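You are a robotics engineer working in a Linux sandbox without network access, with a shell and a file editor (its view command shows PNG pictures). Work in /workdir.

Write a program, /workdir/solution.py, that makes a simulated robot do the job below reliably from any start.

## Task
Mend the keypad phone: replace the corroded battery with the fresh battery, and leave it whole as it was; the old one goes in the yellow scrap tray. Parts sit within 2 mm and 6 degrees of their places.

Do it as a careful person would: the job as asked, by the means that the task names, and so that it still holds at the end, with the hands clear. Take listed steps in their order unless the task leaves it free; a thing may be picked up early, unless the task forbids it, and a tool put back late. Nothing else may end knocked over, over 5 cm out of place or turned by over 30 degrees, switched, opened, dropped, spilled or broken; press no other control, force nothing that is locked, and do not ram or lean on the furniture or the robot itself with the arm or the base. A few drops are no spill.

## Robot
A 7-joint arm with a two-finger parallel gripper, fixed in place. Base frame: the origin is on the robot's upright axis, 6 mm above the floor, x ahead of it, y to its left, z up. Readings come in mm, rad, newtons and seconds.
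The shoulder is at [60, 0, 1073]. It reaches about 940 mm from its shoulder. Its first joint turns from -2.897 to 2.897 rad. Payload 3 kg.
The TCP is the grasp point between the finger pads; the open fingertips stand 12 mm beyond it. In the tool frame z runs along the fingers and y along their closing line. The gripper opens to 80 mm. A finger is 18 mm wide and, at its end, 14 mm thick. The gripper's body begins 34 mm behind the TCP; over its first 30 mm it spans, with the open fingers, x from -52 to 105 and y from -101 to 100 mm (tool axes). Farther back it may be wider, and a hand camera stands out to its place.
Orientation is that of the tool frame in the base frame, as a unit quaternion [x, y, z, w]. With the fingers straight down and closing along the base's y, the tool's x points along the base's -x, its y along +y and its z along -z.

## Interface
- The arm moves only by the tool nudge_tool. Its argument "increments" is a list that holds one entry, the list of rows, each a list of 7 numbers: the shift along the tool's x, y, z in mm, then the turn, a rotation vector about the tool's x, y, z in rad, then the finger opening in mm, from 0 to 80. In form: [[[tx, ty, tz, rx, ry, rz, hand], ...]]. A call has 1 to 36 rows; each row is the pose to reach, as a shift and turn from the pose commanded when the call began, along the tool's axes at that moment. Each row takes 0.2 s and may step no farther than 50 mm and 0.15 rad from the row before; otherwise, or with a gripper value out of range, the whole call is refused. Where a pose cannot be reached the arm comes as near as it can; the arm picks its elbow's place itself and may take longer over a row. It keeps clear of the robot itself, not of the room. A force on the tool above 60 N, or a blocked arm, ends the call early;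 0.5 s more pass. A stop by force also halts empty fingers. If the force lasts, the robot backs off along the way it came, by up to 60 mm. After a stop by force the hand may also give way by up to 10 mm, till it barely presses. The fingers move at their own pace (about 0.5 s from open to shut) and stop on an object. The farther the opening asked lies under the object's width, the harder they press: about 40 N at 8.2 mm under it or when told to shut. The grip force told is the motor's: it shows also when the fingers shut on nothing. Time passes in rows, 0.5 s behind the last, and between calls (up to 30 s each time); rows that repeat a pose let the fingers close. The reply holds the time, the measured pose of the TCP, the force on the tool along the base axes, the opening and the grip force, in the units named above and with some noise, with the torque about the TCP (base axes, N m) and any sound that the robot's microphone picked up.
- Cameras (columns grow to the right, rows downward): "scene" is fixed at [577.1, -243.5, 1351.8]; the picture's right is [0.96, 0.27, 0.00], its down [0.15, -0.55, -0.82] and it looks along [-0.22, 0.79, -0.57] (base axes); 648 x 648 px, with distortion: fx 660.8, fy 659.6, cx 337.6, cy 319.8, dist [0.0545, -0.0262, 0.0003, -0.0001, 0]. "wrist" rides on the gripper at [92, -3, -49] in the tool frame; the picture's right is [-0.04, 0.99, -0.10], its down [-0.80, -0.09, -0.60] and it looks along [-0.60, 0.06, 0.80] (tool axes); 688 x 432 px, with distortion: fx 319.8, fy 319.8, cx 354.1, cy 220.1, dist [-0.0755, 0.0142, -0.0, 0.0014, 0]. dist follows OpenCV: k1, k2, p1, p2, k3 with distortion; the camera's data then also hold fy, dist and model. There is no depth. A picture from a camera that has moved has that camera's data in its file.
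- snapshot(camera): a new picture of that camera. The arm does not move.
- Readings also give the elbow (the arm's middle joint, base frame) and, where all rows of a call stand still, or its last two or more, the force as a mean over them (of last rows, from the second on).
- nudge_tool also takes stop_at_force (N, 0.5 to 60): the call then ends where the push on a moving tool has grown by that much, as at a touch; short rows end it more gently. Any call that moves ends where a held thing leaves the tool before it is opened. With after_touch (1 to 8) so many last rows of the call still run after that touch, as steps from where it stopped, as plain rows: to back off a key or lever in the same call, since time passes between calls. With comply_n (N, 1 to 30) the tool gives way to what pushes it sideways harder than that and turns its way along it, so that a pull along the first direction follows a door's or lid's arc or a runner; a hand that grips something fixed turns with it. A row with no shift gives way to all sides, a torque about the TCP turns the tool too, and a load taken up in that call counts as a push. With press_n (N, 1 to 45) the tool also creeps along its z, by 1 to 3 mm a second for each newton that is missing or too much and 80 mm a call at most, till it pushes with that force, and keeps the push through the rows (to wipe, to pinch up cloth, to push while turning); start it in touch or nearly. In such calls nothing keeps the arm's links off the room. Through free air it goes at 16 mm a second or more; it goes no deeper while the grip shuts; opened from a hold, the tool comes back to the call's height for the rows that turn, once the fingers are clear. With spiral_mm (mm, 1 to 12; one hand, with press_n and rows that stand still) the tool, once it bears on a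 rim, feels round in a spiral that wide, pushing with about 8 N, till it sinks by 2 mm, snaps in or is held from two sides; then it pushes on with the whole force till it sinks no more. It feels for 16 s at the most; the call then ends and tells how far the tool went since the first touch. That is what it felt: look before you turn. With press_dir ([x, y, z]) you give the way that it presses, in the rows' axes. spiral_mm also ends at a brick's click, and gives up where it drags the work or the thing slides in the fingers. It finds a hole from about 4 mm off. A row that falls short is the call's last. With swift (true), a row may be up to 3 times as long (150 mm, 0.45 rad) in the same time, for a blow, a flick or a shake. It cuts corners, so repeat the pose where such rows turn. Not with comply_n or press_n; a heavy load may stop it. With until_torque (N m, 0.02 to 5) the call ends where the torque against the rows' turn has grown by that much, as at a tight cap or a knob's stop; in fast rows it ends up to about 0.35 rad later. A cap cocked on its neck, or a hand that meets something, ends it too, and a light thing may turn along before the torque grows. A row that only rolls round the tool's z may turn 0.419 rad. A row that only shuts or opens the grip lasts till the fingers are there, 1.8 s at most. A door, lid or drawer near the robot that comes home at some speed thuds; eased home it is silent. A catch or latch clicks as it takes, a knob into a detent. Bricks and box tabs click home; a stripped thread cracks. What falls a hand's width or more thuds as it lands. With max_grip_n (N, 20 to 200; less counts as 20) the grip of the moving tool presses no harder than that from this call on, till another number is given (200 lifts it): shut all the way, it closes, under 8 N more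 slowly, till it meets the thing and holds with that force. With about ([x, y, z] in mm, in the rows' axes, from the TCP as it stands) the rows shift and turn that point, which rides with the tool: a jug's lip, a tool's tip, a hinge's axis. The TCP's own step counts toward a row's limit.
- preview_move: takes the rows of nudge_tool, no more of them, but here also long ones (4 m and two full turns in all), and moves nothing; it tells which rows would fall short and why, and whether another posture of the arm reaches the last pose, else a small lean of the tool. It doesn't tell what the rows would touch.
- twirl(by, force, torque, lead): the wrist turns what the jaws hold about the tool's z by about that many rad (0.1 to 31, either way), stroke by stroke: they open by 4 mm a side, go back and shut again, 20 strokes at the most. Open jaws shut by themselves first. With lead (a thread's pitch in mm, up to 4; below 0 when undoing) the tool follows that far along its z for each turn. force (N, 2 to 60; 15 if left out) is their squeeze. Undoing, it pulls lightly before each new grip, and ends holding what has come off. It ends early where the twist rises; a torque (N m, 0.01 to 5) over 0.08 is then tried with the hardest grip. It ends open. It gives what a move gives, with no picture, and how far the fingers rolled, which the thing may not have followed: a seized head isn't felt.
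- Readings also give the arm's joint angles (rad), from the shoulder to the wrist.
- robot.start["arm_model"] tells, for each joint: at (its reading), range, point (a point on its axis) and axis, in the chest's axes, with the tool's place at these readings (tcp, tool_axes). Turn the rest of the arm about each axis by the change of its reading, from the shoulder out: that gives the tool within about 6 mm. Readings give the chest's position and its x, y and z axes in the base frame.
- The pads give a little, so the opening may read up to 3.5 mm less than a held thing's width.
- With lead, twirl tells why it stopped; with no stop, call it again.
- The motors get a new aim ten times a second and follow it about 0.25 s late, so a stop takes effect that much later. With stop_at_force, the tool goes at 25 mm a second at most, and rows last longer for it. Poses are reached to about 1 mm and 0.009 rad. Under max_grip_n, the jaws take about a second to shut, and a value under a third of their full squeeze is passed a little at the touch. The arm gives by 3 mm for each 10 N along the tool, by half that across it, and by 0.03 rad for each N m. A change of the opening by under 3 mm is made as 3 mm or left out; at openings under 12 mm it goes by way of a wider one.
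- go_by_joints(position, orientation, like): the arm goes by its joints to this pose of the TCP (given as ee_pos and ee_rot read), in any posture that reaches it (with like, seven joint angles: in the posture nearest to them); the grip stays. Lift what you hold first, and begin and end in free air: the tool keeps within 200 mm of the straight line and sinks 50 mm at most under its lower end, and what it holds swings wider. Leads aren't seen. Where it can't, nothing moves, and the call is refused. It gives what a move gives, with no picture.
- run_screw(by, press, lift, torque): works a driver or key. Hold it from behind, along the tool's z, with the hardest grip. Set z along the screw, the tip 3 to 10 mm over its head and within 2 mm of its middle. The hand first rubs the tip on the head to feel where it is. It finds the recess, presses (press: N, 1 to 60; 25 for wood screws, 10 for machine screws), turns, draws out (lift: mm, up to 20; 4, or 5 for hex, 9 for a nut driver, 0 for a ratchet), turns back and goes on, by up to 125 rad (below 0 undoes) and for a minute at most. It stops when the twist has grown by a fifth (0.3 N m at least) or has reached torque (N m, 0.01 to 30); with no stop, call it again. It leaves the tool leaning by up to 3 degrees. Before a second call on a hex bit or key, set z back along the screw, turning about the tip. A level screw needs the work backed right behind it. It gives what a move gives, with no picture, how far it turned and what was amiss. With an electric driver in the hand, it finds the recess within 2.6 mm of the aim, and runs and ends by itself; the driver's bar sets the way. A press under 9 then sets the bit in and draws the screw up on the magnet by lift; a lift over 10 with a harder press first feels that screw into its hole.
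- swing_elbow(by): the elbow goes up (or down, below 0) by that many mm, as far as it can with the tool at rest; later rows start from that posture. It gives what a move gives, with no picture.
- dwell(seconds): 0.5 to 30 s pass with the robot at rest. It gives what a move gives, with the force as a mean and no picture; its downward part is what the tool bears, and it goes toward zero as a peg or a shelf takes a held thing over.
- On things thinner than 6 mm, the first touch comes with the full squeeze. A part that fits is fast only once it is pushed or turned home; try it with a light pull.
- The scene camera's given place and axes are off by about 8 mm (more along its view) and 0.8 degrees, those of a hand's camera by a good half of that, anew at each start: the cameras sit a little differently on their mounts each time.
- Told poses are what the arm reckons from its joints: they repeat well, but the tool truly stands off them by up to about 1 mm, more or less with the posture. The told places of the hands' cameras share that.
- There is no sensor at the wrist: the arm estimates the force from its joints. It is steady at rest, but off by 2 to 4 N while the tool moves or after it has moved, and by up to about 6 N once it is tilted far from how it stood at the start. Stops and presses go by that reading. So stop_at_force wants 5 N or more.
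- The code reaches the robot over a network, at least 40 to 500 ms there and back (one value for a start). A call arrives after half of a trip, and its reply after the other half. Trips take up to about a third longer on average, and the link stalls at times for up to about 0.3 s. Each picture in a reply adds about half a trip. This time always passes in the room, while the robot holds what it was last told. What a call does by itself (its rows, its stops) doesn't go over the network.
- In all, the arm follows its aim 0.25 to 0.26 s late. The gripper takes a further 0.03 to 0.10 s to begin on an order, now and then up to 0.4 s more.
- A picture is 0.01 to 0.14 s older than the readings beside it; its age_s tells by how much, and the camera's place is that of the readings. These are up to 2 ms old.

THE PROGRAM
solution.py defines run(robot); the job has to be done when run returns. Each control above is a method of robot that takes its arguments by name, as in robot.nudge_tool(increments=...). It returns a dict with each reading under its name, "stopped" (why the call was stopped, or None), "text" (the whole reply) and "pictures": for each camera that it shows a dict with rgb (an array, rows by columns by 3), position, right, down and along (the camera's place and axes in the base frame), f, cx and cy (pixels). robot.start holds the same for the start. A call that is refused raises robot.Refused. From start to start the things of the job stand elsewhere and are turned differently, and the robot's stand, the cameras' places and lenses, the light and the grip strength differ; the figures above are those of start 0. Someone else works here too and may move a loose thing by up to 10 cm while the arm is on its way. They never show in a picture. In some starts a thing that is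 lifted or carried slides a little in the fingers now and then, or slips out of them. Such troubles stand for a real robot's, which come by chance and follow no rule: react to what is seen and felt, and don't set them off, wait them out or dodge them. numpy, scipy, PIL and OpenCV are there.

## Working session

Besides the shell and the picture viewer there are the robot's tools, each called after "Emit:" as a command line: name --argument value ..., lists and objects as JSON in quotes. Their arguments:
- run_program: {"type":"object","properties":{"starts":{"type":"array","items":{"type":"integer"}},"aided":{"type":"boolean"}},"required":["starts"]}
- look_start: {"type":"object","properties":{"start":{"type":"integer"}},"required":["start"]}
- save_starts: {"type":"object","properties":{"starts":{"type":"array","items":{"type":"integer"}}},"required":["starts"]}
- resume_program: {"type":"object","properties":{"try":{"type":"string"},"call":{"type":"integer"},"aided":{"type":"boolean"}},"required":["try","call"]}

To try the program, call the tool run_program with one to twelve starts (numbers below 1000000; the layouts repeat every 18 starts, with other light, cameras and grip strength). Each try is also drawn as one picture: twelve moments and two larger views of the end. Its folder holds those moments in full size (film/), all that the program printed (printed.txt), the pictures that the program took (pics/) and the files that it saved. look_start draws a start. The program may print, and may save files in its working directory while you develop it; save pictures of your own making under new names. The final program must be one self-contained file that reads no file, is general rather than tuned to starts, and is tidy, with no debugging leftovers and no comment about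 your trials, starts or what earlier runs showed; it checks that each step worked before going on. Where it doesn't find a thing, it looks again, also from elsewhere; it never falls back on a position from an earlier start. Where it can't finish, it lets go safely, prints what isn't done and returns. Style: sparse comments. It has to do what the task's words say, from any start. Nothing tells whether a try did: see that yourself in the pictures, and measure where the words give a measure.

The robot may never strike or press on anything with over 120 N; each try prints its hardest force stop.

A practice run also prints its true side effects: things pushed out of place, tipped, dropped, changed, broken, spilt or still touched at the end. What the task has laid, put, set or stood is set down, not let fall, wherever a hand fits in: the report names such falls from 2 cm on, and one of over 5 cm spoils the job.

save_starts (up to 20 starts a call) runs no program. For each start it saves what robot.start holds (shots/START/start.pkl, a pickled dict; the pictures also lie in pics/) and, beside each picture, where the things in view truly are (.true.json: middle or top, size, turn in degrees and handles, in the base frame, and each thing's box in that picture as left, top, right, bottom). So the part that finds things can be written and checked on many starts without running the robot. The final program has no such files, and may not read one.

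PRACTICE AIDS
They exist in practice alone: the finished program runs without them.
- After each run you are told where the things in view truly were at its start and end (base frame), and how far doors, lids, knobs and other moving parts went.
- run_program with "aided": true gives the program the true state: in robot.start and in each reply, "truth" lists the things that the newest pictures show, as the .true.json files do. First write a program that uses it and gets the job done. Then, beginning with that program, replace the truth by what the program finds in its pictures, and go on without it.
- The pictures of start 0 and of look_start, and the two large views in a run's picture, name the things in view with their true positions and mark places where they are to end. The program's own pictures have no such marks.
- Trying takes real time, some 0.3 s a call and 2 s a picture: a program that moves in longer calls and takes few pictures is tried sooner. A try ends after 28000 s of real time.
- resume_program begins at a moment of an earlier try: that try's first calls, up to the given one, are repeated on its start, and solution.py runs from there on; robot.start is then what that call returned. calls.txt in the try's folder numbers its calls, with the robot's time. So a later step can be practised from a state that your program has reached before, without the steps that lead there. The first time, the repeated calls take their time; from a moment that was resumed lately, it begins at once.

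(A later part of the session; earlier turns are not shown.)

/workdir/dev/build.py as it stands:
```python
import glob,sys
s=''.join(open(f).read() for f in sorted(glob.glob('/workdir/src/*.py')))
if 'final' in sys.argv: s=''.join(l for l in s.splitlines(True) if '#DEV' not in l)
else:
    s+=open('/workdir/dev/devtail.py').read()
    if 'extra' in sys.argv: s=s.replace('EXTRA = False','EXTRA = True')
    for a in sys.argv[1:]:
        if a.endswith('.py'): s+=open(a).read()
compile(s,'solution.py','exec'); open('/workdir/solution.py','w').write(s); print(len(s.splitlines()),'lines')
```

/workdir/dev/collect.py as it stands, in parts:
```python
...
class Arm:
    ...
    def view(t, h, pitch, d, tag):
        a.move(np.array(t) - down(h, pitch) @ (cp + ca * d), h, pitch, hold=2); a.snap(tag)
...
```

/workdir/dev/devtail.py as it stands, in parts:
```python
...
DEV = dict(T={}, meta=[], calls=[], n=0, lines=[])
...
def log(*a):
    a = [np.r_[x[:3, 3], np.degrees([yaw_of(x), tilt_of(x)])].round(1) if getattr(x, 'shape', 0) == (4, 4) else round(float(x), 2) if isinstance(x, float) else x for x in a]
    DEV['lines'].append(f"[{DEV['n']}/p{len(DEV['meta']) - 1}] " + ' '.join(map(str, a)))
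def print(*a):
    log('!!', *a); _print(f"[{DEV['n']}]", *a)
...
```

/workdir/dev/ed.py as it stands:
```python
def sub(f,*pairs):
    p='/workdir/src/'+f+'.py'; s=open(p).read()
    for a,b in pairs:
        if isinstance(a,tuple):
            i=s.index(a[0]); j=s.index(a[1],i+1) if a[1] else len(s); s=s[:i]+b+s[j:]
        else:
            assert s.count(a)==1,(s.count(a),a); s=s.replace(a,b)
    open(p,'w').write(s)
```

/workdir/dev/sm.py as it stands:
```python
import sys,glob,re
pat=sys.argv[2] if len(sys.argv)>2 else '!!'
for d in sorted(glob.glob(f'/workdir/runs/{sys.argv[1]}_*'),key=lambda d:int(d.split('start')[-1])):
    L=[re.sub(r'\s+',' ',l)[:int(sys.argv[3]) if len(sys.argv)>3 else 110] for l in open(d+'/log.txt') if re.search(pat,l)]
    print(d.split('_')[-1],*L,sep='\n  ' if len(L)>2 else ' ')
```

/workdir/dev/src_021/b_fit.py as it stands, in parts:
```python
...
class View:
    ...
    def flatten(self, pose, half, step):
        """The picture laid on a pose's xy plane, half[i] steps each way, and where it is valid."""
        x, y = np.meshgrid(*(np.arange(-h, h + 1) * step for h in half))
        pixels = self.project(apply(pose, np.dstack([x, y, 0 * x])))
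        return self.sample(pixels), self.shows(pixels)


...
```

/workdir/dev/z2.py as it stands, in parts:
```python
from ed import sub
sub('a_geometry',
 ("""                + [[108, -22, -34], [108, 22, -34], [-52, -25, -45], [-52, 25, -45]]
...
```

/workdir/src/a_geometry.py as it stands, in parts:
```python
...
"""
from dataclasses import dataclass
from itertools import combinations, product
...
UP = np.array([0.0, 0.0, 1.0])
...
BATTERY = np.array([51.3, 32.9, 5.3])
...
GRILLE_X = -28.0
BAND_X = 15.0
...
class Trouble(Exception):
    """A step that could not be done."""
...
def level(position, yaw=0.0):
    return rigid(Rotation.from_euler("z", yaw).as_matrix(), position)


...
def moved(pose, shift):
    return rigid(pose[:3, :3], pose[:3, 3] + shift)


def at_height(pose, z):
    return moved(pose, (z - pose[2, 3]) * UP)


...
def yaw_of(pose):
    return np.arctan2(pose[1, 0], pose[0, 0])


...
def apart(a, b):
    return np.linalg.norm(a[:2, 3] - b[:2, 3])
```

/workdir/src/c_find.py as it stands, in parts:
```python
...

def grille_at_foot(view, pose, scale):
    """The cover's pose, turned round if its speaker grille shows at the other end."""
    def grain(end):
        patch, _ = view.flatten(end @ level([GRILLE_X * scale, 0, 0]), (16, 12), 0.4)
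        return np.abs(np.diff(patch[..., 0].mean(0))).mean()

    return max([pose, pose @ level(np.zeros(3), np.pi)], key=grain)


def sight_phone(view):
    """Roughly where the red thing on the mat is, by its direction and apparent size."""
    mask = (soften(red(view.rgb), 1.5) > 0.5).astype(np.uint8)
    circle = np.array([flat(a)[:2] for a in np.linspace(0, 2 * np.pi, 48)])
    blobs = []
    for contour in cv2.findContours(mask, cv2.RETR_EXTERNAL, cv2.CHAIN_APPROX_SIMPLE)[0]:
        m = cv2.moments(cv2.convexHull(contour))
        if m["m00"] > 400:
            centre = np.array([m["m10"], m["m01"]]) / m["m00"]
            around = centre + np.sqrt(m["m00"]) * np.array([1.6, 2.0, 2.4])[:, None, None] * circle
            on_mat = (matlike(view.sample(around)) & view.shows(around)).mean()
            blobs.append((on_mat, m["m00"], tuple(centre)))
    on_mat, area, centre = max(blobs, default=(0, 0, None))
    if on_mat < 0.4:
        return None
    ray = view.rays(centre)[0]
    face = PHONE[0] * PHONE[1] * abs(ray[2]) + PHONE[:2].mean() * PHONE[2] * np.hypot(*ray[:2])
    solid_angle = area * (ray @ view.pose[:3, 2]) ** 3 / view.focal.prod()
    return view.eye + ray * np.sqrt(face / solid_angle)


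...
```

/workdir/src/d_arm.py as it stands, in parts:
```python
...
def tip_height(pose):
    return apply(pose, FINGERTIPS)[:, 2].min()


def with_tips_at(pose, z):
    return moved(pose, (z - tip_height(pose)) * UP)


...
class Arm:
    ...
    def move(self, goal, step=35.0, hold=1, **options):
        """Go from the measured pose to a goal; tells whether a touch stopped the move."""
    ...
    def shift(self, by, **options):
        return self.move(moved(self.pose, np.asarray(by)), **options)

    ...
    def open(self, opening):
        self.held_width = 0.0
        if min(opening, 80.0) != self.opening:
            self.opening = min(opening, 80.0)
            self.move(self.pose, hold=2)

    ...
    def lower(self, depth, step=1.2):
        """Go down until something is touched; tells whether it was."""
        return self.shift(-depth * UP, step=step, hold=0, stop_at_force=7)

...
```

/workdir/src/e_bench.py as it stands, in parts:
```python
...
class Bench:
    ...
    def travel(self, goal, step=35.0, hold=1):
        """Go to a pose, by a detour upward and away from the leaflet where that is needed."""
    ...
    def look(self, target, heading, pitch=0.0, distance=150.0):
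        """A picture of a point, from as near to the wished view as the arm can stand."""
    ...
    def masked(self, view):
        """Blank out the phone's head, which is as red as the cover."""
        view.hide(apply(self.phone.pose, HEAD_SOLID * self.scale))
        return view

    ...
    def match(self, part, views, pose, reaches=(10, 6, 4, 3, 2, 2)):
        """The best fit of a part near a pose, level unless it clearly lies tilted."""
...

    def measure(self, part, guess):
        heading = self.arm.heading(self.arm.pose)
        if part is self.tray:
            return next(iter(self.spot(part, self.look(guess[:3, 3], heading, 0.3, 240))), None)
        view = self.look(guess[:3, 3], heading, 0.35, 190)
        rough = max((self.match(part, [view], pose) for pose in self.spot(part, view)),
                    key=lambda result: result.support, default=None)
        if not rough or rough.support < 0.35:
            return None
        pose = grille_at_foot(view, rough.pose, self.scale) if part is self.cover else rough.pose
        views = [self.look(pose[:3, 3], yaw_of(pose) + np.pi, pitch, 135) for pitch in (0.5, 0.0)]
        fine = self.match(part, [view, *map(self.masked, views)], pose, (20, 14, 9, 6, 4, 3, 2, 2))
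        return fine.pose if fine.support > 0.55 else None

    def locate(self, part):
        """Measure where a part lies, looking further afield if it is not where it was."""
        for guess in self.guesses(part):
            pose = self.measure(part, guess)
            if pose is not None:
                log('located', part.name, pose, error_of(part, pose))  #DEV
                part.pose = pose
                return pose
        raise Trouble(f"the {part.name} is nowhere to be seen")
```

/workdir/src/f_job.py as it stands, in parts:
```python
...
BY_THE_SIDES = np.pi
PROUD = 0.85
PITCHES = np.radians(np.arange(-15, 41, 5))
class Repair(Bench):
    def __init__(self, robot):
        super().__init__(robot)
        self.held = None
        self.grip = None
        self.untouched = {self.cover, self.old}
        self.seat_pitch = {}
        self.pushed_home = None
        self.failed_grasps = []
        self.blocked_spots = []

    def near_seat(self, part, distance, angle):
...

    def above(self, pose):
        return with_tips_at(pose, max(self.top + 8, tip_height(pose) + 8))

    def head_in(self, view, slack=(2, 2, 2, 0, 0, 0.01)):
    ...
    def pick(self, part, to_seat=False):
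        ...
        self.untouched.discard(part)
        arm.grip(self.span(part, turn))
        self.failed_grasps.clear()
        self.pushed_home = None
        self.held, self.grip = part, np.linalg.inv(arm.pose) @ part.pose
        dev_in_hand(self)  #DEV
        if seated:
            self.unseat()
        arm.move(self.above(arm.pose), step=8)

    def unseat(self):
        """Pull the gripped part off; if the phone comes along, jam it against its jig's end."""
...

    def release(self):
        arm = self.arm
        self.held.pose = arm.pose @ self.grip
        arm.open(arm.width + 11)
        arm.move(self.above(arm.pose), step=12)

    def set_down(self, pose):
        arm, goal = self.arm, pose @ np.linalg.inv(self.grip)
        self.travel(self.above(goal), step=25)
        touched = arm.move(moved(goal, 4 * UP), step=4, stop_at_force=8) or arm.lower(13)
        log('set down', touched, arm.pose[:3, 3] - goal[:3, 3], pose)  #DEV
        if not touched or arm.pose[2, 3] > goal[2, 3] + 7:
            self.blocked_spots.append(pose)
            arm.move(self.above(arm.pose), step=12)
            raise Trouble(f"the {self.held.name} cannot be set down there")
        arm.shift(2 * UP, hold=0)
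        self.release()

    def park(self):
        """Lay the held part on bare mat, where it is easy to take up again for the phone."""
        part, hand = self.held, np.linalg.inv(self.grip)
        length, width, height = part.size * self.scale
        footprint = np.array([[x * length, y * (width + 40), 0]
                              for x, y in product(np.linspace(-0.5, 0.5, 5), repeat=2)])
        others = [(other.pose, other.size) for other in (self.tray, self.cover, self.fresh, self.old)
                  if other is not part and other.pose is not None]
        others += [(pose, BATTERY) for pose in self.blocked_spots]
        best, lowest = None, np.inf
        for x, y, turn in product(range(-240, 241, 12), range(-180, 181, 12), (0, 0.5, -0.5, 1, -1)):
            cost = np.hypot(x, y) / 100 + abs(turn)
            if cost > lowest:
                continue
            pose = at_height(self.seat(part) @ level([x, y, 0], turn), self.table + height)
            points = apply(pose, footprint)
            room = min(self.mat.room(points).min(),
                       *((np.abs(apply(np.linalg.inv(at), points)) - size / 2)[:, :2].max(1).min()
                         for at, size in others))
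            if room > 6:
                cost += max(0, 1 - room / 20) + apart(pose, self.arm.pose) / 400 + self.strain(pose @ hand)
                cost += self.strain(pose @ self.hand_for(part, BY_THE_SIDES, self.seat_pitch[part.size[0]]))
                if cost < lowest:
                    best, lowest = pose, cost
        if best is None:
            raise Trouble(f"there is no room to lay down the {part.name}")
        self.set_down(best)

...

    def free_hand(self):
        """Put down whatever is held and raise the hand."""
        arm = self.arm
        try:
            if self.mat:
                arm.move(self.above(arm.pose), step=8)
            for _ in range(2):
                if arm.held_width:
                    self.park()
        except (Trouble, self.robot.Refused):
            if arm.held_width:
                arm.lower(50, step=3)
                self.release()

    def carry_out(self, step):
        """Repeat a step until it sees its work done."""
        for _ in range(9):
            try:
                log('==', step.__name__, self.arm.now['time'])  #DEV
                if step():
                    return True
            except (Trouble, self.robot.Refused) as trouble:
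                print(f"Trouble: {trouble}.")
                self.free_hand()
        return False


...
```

```bash
cd /workdir/dev && grep -v 'cand\|match' ../runs/022_start17/log.txt | sed -n '/fit_fresh/,/close_phone/p' | cut -c1-130; grep -h '^\[9[0-9]\]\|^\[10[0-4]\]' ../runs/022_start17/moves.txt | cut -c1-220; python3 sm.py 022 'pushed|push \[|snap|still|pop, pop' 90
```

```text
[82/p22] == fit_fresh_battery 114.9
[90/p25] located fresh battery [254.2 744.3 759.6 132.6   0. ] ('truth', [0.2, -0.7, 0.6], 133.0, 0)
[90/p25]    off seat [-173.11   21.52   -7.87    0.      0.    171.73]
[90/p25] grasp fresh battery [-90.   0.] 4.0 27.78 30.58
[92/p26]    still there [ 0.12  0.3  -0.23 -0.14 -0.14  0.11] 0.99
[95/p26] grip 47.8 49.1 30.3
[98/p26] set down True [ 0.71 -0.09  8.4 ] [276.2 650.7 744.6 -40.    0. ]
[99/p26] !! Trouble: the fresh battery cannot be set down there.
[101/p26] == fit_fresh_battery 156.8
[109/p29] located fresh battery [243.4 626.5 744.8 139.9   0. ] ('truth', [-7.6, 6.5, 0.8], -40.0, 0)
[109/p29]    off seat [-105.61  -75.64  -22.7     0.      0.    179.  ]
[109/p29] grasp fresh battery [180.  10.] 0.66 12.49 20.29
[111/p30]    still there [ 0.31 -0.17  0.01 -0.06  0.54  0.04] 0.72
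[118/p30] grip 30.4 31.5 29.8
[121/p31]    in hand [-10.36  -0.07  -1.05   0.07   0.37  -0.33] 0.57
[121/p31]    head [ 0.1  -0.06 -0.06  0.    0.    0.03] 0.99
[129/p32]    in hand [ 0.54  0.04  0.2   0.07 -1.11  0.05] 0.62
[129/p32]    head [ 0.13  0.27 -0.    0.    0.    0.01] 0.98
[138/p32]    lowered [ 0.42  0.1   0.32  0.11  0.01 -0.24] [-0.24  0.17  0.93]
[141/p32] push [-0.42 -2.1   9.97] [-0.06 -0.22  0.09] [-0.33 -0.64 -4.74]
[142/p32]    pushed [ 0.35 -0.12  0.41  0.21 -0.03 -0.24] [-0.4 -0.3  1.3]
[144/p32] == fit_fresh_battery 225.2
[151/p35] located fresh battery [373.3 616.4 768.3 140.6   0. ] ('truth', [0.3, -0.6, 0.3], 141.0, 1)
[151/p35]    off seat [   0.14   -0.03    0.86   -0.     -0.   -178.5 ]
[151/p35] grasp fresh battery [180.   0.] 0.0 23.82 29.44
[153/p36]    still there [ 0.15 -0.2  -0.14 -0.01 -0.57  0.05] 0.96
[158/p36] grip 30.4 31.5 30.0
[161/p37]    in hand [ 0.56  0.01 -0.14 -0.12 -0.46  0.19] 0.86
[161/p37]    head [-0.14 -0.18 -0.09  0.    0.   -0.06] 0.99
[170/p38]    in hand [-0.15 -0.03 -0.03 -0.07  0.29  0.03] 0.92
[170/p38]    head [-0.16  0.07 -0.    0.    0.   -0.01] 0.98
[179/p38]    lowered [ 0.13 -0.13 -1.19  0.2  -0.09 -0.14] [-1.4  0.1  0.6]
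[183/p38] push [-1.47 -0.84 10.33] [ 0.22 -0.04  1.  ] [-0.86 -0.63 -6.07]
[184/p38]    pushed [ 0.42 -0.11 -0.19  0.2  -0.09 -0.03] [-1.5  0.9  1.5]
[186/p38] == fit_fresh_battery 285.9
[193/p41] located fresh battery [373.2 616.8 767.7 -40.3   0. ] ('truth', [0.2, -0.2, -0.3], -40.0, 0)
[193/p41]    off seat [ 0.07  0.31  0.4   0.    0.   -0.22]
[193/p41] == close_phone 293.6
[91] t135.1 n11 [13.684, 11.908, 36.166, -0.002, 0.006, -1.238, 80.0] {} -> [253.7, 744.3, 793.5] F [-2.01, -0.31, 0.35] w 80.0 g 0.0  
[93] t137.0 n3 [-0.0, 0.0, 0.0, -0.0, -0.0, 0.0, 61.073] {} -> [253.7, 744.3, 793.6] F [-1.84, -0.36, 0.18] w 61.0 g 0.0  
[94] t140.5 n14 [-0.479, -0.422, 25.967, 0.003, -0.003, 0.002, 61.073] {'stop_at_force': 8} -> [254.3, 744.5, 767.6] F [-0.7, -1.0, 0.2] w 61.0 g 0.1  
[95] t142.2 n4 [0.0, 0.0, 0.0, -0.0, 0.0, 0.0, 0.0] {'max_grip_n': 40} -> [254.3, 744.5, 767.6] F [-0.58, -0.99, 0.22] w 47.8 g 30.3  
[96] t143.8 n4 [-0.072, 0.065, -21.602, -0.0, 0.0, 0.0, 0.0] {} -> [254.8, 744.5, 788.7] F [-1.8, -1.2, 0.0] w 47.8 g 29.6  
[97] t149.7 n25 [48.039, -83.586, -0.913, 0.01, -0.009, 3.013, 0.0] {} -> [275.5, 650.4, 789.6] F [-1.8, 0.8, 0.4] w 47.8 g 30.0  
[98] t152.4 n10 [0.628, 0.233, 32.997, 0.004, 0.0, -0.001, 0.0] {'stop_at_force': 8} -> [276.9, 650.4, 761.0] F [-3.3, -3.0, 0.1] w 47.8 g 29.8  stopped in row 10: the force on the tool changed by as much as was asked; t
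[99] t154.0 n4 [-0.126, 0.003, -28.213, 0.0, 0.0, 0.0, 0.0] {} -> [276.9, 650.3, 789.1] F [-3.1, -1.0, -1.7] w 47.8 g 30.1  
[100] t155.3 n3 [-0.029, -0.014, -8.0, -0.0, 0.0, 0.0, 0.0] {} -> [276.7, 650.5, 796.8] F [-3.4, -0.5, -1.9] w 47.8 g 30.0  
[101] t156.8 n4 [-72.302, -0.496, 7.86, -0.005, 0.0, -0.001, 0.0] {} -> [231.0, 595.6, 789.8] F [-1.2, 1.3, 0.3] w 0.0 g 23.3  stopped in row 4: the held thing left the tool; the commanded pose is now the measured one
[102] t158.9 n7 [103.825, -92.34, -84.303, 0.004, 0.352, 0.001, 0.0] {} -> [227.0, 734.8, 873.5] F [-2.13, 0.62, -0.6] w 0.0 g 23.5  
[103] t160.7 n3 [0.0, 0.0, 0.0, -0.0, 0.0, 0.0, 80.0] {} -> [227.0, 734.7, 873.5] F [-1.99, 0.8, -0.12] w 80.0 g 0.0  
start1
  [37/p10] heard snap 
  [41/p10] push [-0.08 -3.84 15.35] [0.34 0.11 1. ] [-0.45 -1.06 -8.98] 
  [60/p11] heard snap 
  [65/p11] push [-0.72 -2.22 15.36] [0.42 0.19 1.3 ] [-0.02 -1.62 -8.94] 
  [140/p28] still there [ 0. 0.02 0.02 0.02 -0.1 -0.09] 0.9 
  [163/p32] still there [ 0.13 0.17 -0.14 -0.03 -0.25 0.17] 1.0 
  [195/p34] push [-0.02 -2.28 9.23] [0.95 0.51 1.7 ] [ 1.12 -2.09 -6.4 ] 
  [196/p34] pushed [ 0.91 0.13 -0.17 -0.02 -0.13 0.13] [ 2.4 -0.7 0. ] 
  [221/p45] still there [ 0.1 -0.12 -0.01 -0.03 -0.09 0.03] 1.0 
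  [258/p47] heard snap 
  [258/p47] push [ 0.53 -4.05 34.03] [0.27 0.02 1.8 ] [ -0.74 -5.49 -20.8 ] 
  [259/p47] pushed [ 0.51 0.22 0.33 0.4 0.08 -0.1 ] [-0.6 -4.9 1.9] 
start2
  [88/p26] still there [-0.06 -0.28 -0.09 0.07 -0.14 -0.08] 1.0 
  [119/p28] push [-1.51 1.6 9.47] [0.36 0. 1.35] [-0.02 0.03 -4.44] 
  [120/p28] pushed [-0.22 -0.19 -0.14 0.23 -0. 0.05] [ 0.9 -0.1 4.3] 
  [145/p39] still there [ 0.48 -0.28 -0.47 0.14 -0.18 -0.1 ] 0.99 
  [182/p41] heard snap 
  [182/p41] push [-0.87 -0.41 33.65] [-0.44 0.54 1.6 ] [ -5.73 4.15 -25.6 ] 
  [183/p41] pushed [-0.03 0.29 0.49 0.68 -0.31 -0.06] [-4.1 2.3 -0.4] 
start8
  [90/p26] still there [ 0.31 -0.12 -0. 0.01 -0. -0.05] 1.0 
  [109/p30] still there [ 0.47 0.51 -0.02 -0.17 0.03 -0.12] 0.98 
  [140/p32] push [-0.57 -1.2 9.26] [-0.11 0.07 0.18] [ 0.05 -2. -6.25] 
  [141/p32] pushed [ 0.37 0.2 -0.48 0.16 -0.04 -0.06] [ 1. -1.5 -0.1] 
  [158/p39] still there [ 0.2 -0.23 -0.1 0.02 -0.08 -0.07] 0.99 
  [190/p41] heard snap 
  [190/p41] push [-0.35 -4.63 17.96] [ 0.31 -0.25 1.4 ] [ 0.19 -1.97 -11.2 ] 
  [191/p41] pushed [ 0.47 -0.3 0.28 -0.04 -0.33 0.12] [ 0.9 -2.3 1.8] 
start10
  [86/p26] still there [ 0.05 0.43 0.05 -0.04 0.07 -0.18] 1.0 
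  [108/p28] push [ 0.56 -0.97 9.82] [-0.07 -0.35 -0.02] [ 0.41 -0.36 -4.8 ] 
  [109/p28] pushed [ 0.24 -0.07 -0.76 -0.04 0.11 -0.1 ] [ 1.5 0. -0.1] 
  [134/p39] still there [ 0.21 0.09 -0.12 -0.05 -0.13 0. ] 1.0 
  [174/p41] heard snap 
  [174/p41] push [-0.72 -2.7 34.21] [0.33 0.64 3.4 ] [ -2.54 -4.11 -19.2 ] 
  [175/p41] pushed [ 0.15 0.35 2.01 0.65 -0.2 -0.3 ] [-1.3 1.1 5.1] 
start11
  [93/p26] still there [-0.06 -0.2 0.08 -0. 0.07 0.04] 1.0 
  [124/p28] push [ 0.01 -0.72 9.83] [-0.06 -0.07 1.3 ] [-0.04 -0.59 -4.7 ] 
  [125/p28] pushed [-0.26 -0.5 -0.24 0.04 0.07 -0.09] [-0.1 -1.4 5.3] 
  [142/p35] still there [ 0.48 -0.03 0.03 -0.07 0.08 0.01] 1.0 
  [174/p37] heard snap 
  [176/p37] push [ 0.19 -0.45 18.68] [-0.05 0.3 1.6 ] [ -1.07 -1.84 -11.21] 
  [177/p37] pushed [ 0.03 0.16 0.01 -0.05 -0.15 0.22] [0.5 1.3 4. ] 
start12
  [84/p25] still there [ 0.2 0.2 -0.18 0.03 -0.14 0.08] 1.0 
  [114/p27] push [-0.8 -3.09 9.15] [-0.01 -0.14 0.2 ] [ 0.29 -0.2 -3.2 ] 
  [115/p27] pushed [ 0.12 -0.56 -0.04 -0.15 0.08 0.34] [ 0.4 -0.9 3.5] 
  [132/p34] still there [ 0.05 0.3 0.09 -0.12 0.02 0.07] 1.0 
  [165/p36] heard snap 
  [165/p36] push [-2.16 -3.16 36.07] [ 0.19 -0.22 3. ] [ -1.93 -3.04 -20.8 ] 
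  [166/p36] pushed [ 0.12 -0.23 1.5 0.19 -0.26 -0.3 ] [0. 0.5 5. ] 
start13
  [99/p30] still there [ 0.17 -0.11 0.14 -0.06 0.23 -0. ] 0.98 
  [130/p32] push [-0.36 -3.35 9.84] [-0.1 -0.21 0.06] [ 0.49 -0.78 -4.36] 
  [131/p32] pushed [ 0.66 -0.6 -0.61 -0.2 -0.04 0.4 ] [ 1.2 -2. 2.7] 
  [148/p39] still there [ 0.23 0.35 -0.15 0.08 -0.25 -0.16] 0.99 
  [178/p41] heard snap 
  [178/p41] push [ 0.1 -0.78 31.13] [-0.16 -0.01 2.6 ] [ -1.71 -2.58 -19.2 ] 
  [179/p41] pushed [ 0.05 -0.37 1.44 0.74 -0.18 0.01] [1.5 5. 2.4] 
start15
  [89/p26] still there [ 0.32 0.11 0.01 0.05 0.03 -0.08] 1.0 
  [123/p28] push [ 0.75 0. 10.65] [0.16 0.27 1.6 ] [-0.14 -1.42 -8.12] 
  [124/p28] pushed [-0.06 -0.09 -0.17 0.06 0.25 -0.14] [1.3 0.4 0.5] 
  [149/p39] still there [ 0.16 0.09 0.1 0.04 -0.04 -0.06] 1.0 
  [168/p41] heard snap 
  [170/p41] push [-1.91 -1.16 17.03] [-0.09 -0.07 1.4 ] [-1.07 -0.87 -9.48] 
  [171/p41] pushed [ 0.02 -0.3 0.5 0.18 -0.27 -0.1 ] [-2.3 0. 4.1] 
start16
  [93/p26] still there [-0.36 0.1 -0.1 -0.01 -0.33 -0. ] 0.99 
  [116/p32] still there [-0.11 0.14 0.09 -0.04 0.05 0.06] 0.99 
  [148/p34] push [-0.12 -1.75 10.06] [-0.06 -0.43 0.32] [-0.39 -0.6 -5.4 ] 
  [149/p34] pushed [-0.08 -0.05 -0.35 0.08 0.16 -0.07] [-0.7 1. 2.9] 
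  [168/p41] still there [ 0.48 -0.17 -0.25 -0.09 0.13 0.01] 1.0 
  [212/p43] heard snap 
  [212/p43] push [-3. -3.82 35.18] [1.08 0.41 3.13] [ -2.59 -4.41 -25.6 ] 
  [213/p43] pushed [0.49 0.21 1.4 0.43 0.29 0. ] [-3.2 -5.3 5.1] 
start17
  [92/p26] still there [ 0.12 0.3 -0.23 -0.14 -0.14 0.11] 0.99 
  [111/p30] still there [ 0.31 -0.17 0.01 -0.06 0.54 0.04] 0.72 
  [141/p32] push [-0.42 -2.1 9.97] [-0.06 -0.22 0.09] [-0.33 -0.64 -4.74] 
  [142/p32] pushed [ 0.35 -0.12 0.41 0.21 -0.03 -0.24] [-0.4 -0.3 1.3] 
  [153/p36] still there [ 0.15 -0.2 -0.14 -0.01 -0.57 0.05] 0.96 
  [183/p38] push [-1.47 -0.84 10.33] [ 0.22 -0.04 1. ] [-0.86 -0.63 -6.07] 
  [184/p38] pushed [ 0.42 -0.11 -0.19 0.2 -0.09 -0.03] [-1.5 0.9 1.5] 
  [201/p45] still there [ 0.03 -0.16 -0.35 -0.21 -0.11 0.07] 1.0 
  [236/p47] heard snap 
  [236/p47] push [-1.5 -3.38 19.3 ] [ 0.37 -0.33 1.4 ] [ 0.29 -1.45 -11.2 ] 
  [237/p47] pushed [ 0.35 0.31 0.29 0.02 -0.56 0.04] [ 0.1 -0.7 3.4] 
```

View /workdir/runs/022_start17/film.png

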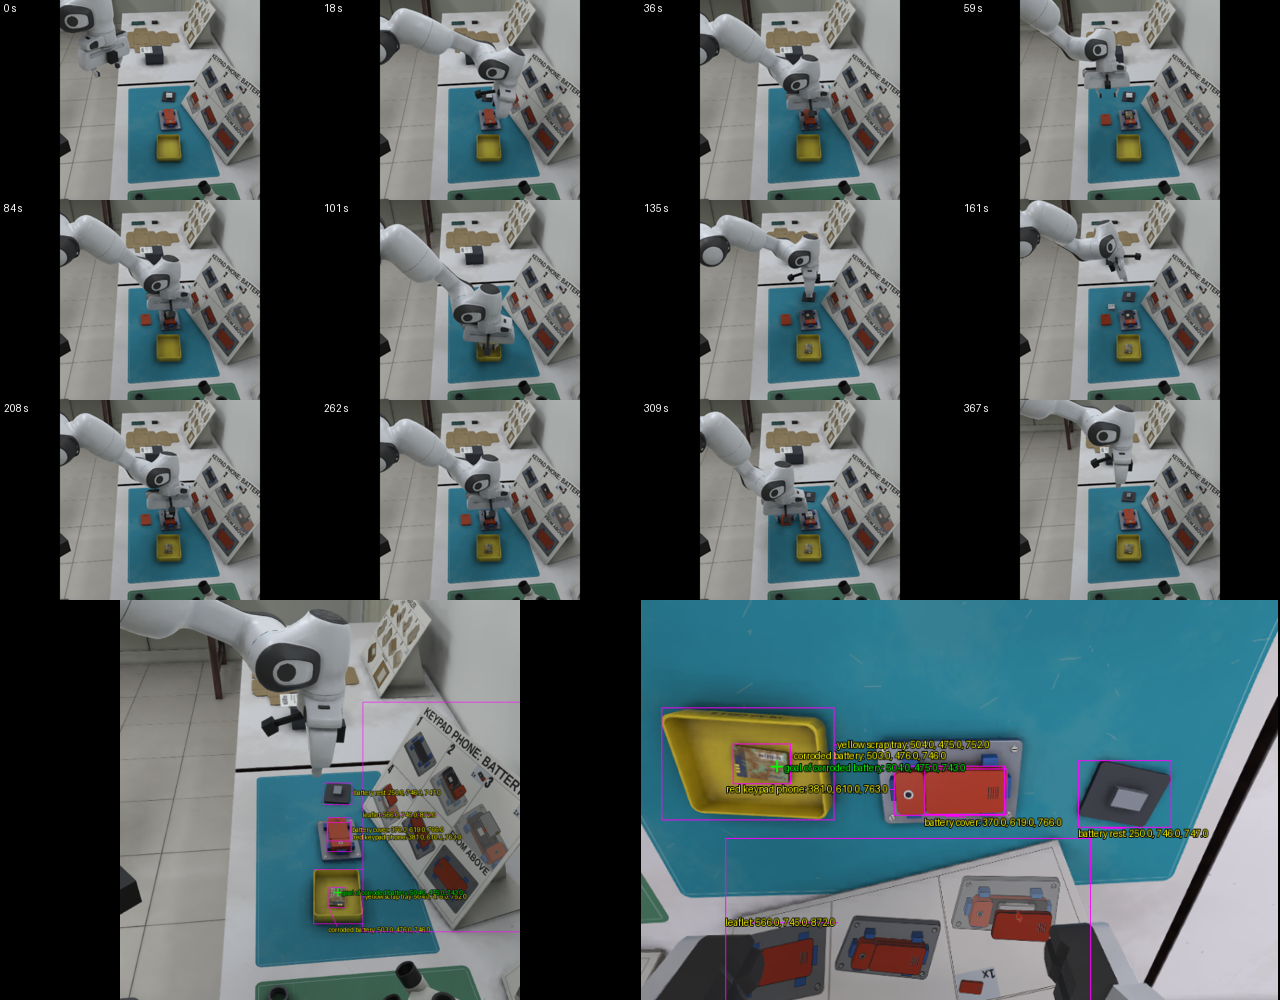

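```bash
cd /workdir/dev && grep  '^\[10[0-9]' ../runs/022_start17/log.txt | cut -c1-130; python3 data.py 3 0.75 022_start17:26,27,28,29,30,31; grep -h '^\[6[2-7]\]' ../runs/022_start12/moves.txt | cut -c1-220
```

```text
[101/p26] == fit_fresh_battery 156.8
[104/p27]    cand fresh battery 0.76 [225.  888.1 747.5  50.    0. ]
[104/p27]    cand fresh battery 0.76 [243.6 630.  747.5 140.    0. ]
[104/p27]    cand fresh battery 0.73 [232.1 870.5 771.5  50.    0. ]
[104/p27]    match fresh battery 1 [208.3 904.4 712.2  49.9   0. ] 0.55 0.61
[104/p27]    match fresh battery 1 [241.5 622.7 741.6 141.7   7.2] 0.66 0.77
[104/p27]    match fresh battery 1 [223.2 883.8 748.6  49.9   0. ] 0.54 0.67
[109/p29]    match fresh battery 3 [243.4 626.5 744.8 139.9   0. ] 0.69 0.95
[109/p29] located fresh battery [243.4 626.5 744.8 139.9   0. ] ('truth', [-7.6, 6.5, 0.8], -40.0, 0)
[109/p29]    off seat [-105.61  -75.64  -22.7     0.      0.    179.  ]
[109/p29] grasp fresh battery [180.  10.] 0.66 12.49 20.29
[62] t79.4 n3 [0.002, 0.006, -1.5, -0.0, -0.0, 0.0, 0.0] {} -> [403.0, 548.5, 780.9] F [0.17, 0.18, -1.13] w 30.4 g 35.5  
[63] t80.5 n3 [-0.002, -0.141, -0.001, -0.0, -0.0, 0.0, 0.0] {} -> [403.0, 548.6, 780.9] F [0.15, 0.22, -1.12] w 30.4 g 35.6  
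[65] t81.8 n3 [0.013, 0.031, -8.519, -0.0, -0.0, 0.0, 0.0] {} -> [403.0, 548.5, 789.1] F [-0.1, 0.5, -0.8] w 30.4 g 35.0  
[66] t84.4 n10 [-187.164, 49.933, -0.427, -0.0, -0.0, 0.067, 0.0] {} -> [237.3, 648.1, 789.4] F [0.97, 0.89, -0.85] w 13.8 g 0.1  stopped in row 10: the held thing left the tool; the commanded pose is now the measured on
[67] t85.6 n3 [-0.015, 0.007, -8.0, -0.0, 0.0, 0.0, 0.0] {} -> [237.3, 648.2, 797.5] F [-0.4, -0.1, -1.9] w 0.0 g 0.0  
```

View /workdir/pics/m.png

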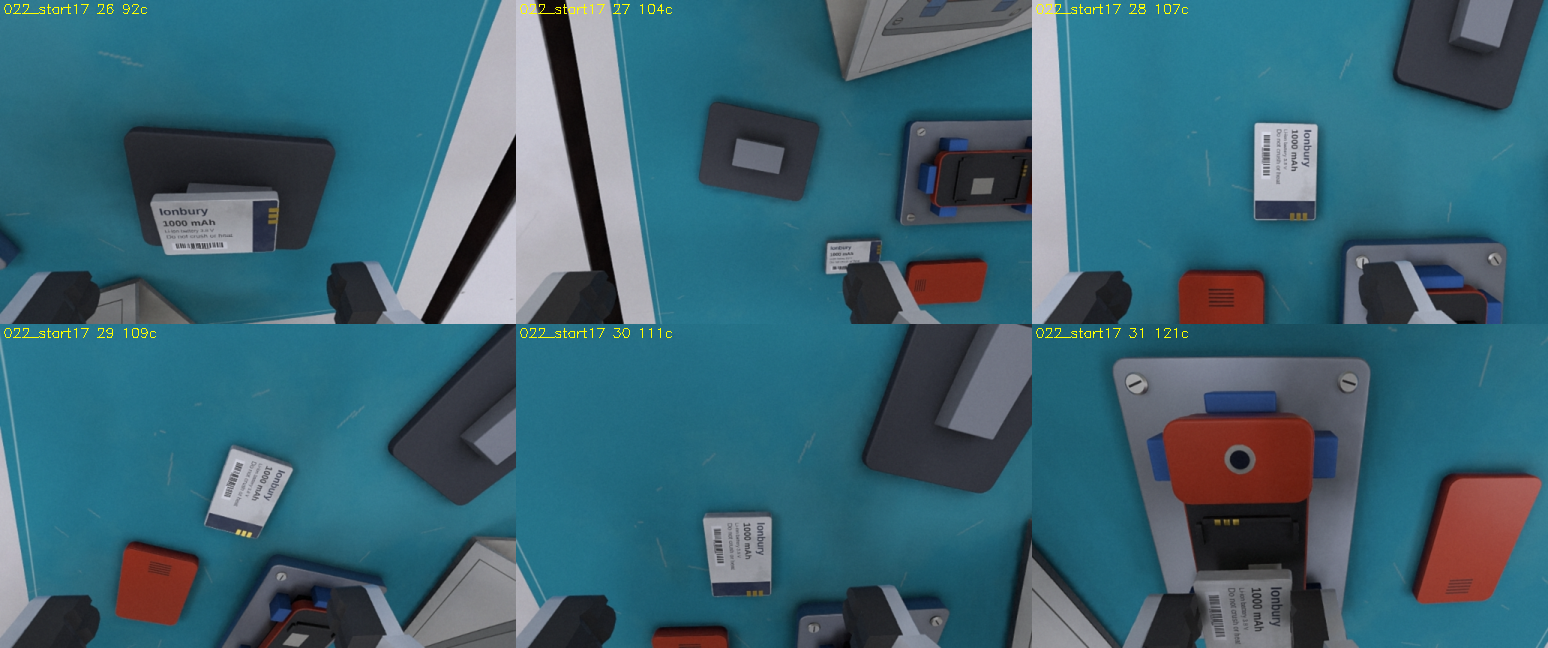

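```bash
cd /workdir/dev && cat > z4.py <<'E'
from ed import sub
sub('c_find',
 (('def grille_at_foot','def sight_phone'),'''def grille_contrast(view, pose, scale):
    """How strongly the speaker's slots show where a cover in this pose has them."""
    patch, _ = view.flatten(pose @ level([GRILLE_X * scale, 0, 0]), (16, 12), 0.4)
    return np.abs(np.diff(patch[..., 0].mean(0))).mean()


'''))
sub('e_bench',
 ('''    def measure(self, part, guess):''','''    def right_way_round(self, part, view, pose):
        """The pose or its look-alike that is turned end for end, whichever the picture bears out."""
        if part is self.cover:
            twin = pose @ level(np.zeros(3), np.pi)
            return max(pose, twin, key=lambda end: grille_contrast(view, end, self.scale))
        label_shift = (BAND_X - BATTERY[0] / 2) * self.scale if part is self.fresh else 0.0
        twin = pose @ level([label_shift, 0, 0], np.pi)
        return max(pose, twin, key=lambda end: self.match(part, [view], end).support)

    def measure(self, part, guess):'''),
 (("        pose = grille_at_foot(","    def locate"),'''        pose, views = self.right_way_round(part, view, rough.pose), [view]
        for pitch in (0.5, 0.0):
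            views.append(self.masked(self.look(pose[:3, 3], yaw_of(pose) + np.pi, pitch, 135)))
        pose = self.match(part, views, pose, (20, 14, 9, 6, 4, 3)).pose
        fine = self.match(part, views, self.right_way_round(part, views[1], pose))
        return fine.pose if fine.support > 0.55 else None

'''))
sub('f_job',
 ("PROUD = 0.85","PROUD = 1.1"),
 ("        self.blocked_spots = []\n","        self.used_spots = []\n"),
 ('''    def above(self, pose):
        return with_tips_at(pose, max(self.top + 8, tip_height(pose) + 8))
''','''    def above(self, pose, lift=8.0):
        return with_tips_at(pose, max(self.top + 8, tip_height(pose) + lift))
'''),
 ("        arm.move(self.above(arm.pose), step=8)\n\n    def unseat","        arm.move(self.above(grasp), step=8)\n\n    def unseat"),
 (("    def release(self):","    def park"),'''    def release(self):
        arm = self.arm
        self.held.pose, self.held = arm.pose @ self.grip, None
        arm.open(arm.width + 11)
        arm.move(self.above(arm.pose), step=12)

    def set_down(self, pose):
        arm, goal = self.arm, pose @ np.linalg.inv(self.grip)
        self.used_spots.append(pose)
        self.travel(self.above(goal), step=25)
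        arm.move(moved(goal, 4 * UP), step=4, stop_at_force=8)
        touched = arm.lower(arm.pose[2, 3] - goal[2, 3] + 9)
        log('set down', touched, arm.pose[:3, 3] - goal[:3, 3], pose)  #DEV
        if not touched or arm.pose[2, 3] > goal[2, 3] + 12:
            raise Trouble(f"the {self.held.name} cannot be set down there")
        arm.shift(2 * UP, hold=0)
        self.release()

'''),
 ("        others += [(pose, BATTERY) for pose in self.blocked_spots]\n",""),
 ("                if cost < lowest:","                cost += 2 * sum(apart(pose, spot) < 50 for spot in self.used_spots)\n                if cost < lowest:"),
 (("    def free_hand(self):","    def carry_out"),'''    def free_hand(self):
        """Raise the hand and put down whatever it still holds."""
        arm = self.arm
        for _ in range(3):
            try:
                if self.mat:
                    arm.move(self.above(arm.pose, lift=0), step=8)
                if arm.held_width:
                    self.park()
                break
            except (Trouble, self.robot.Refused) as trouble:
                print(f"Trouble: {trouble}.")
        with suppress(Trouble, self.robot.Refused):
            if arm.held_width:
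                arm.lower(60, step=3)
                self.release()
        if self.held:
            self.held.pose, self.held = at_height(arm.pose @ self.grip, self.table + 10), None

'''))
sub('a_geometry',("from dataclasses","from contextlib import suppress\nfrom dataclasses"))
E
python3 z4.py && python3 build.py
```

```text
1350 lines
```

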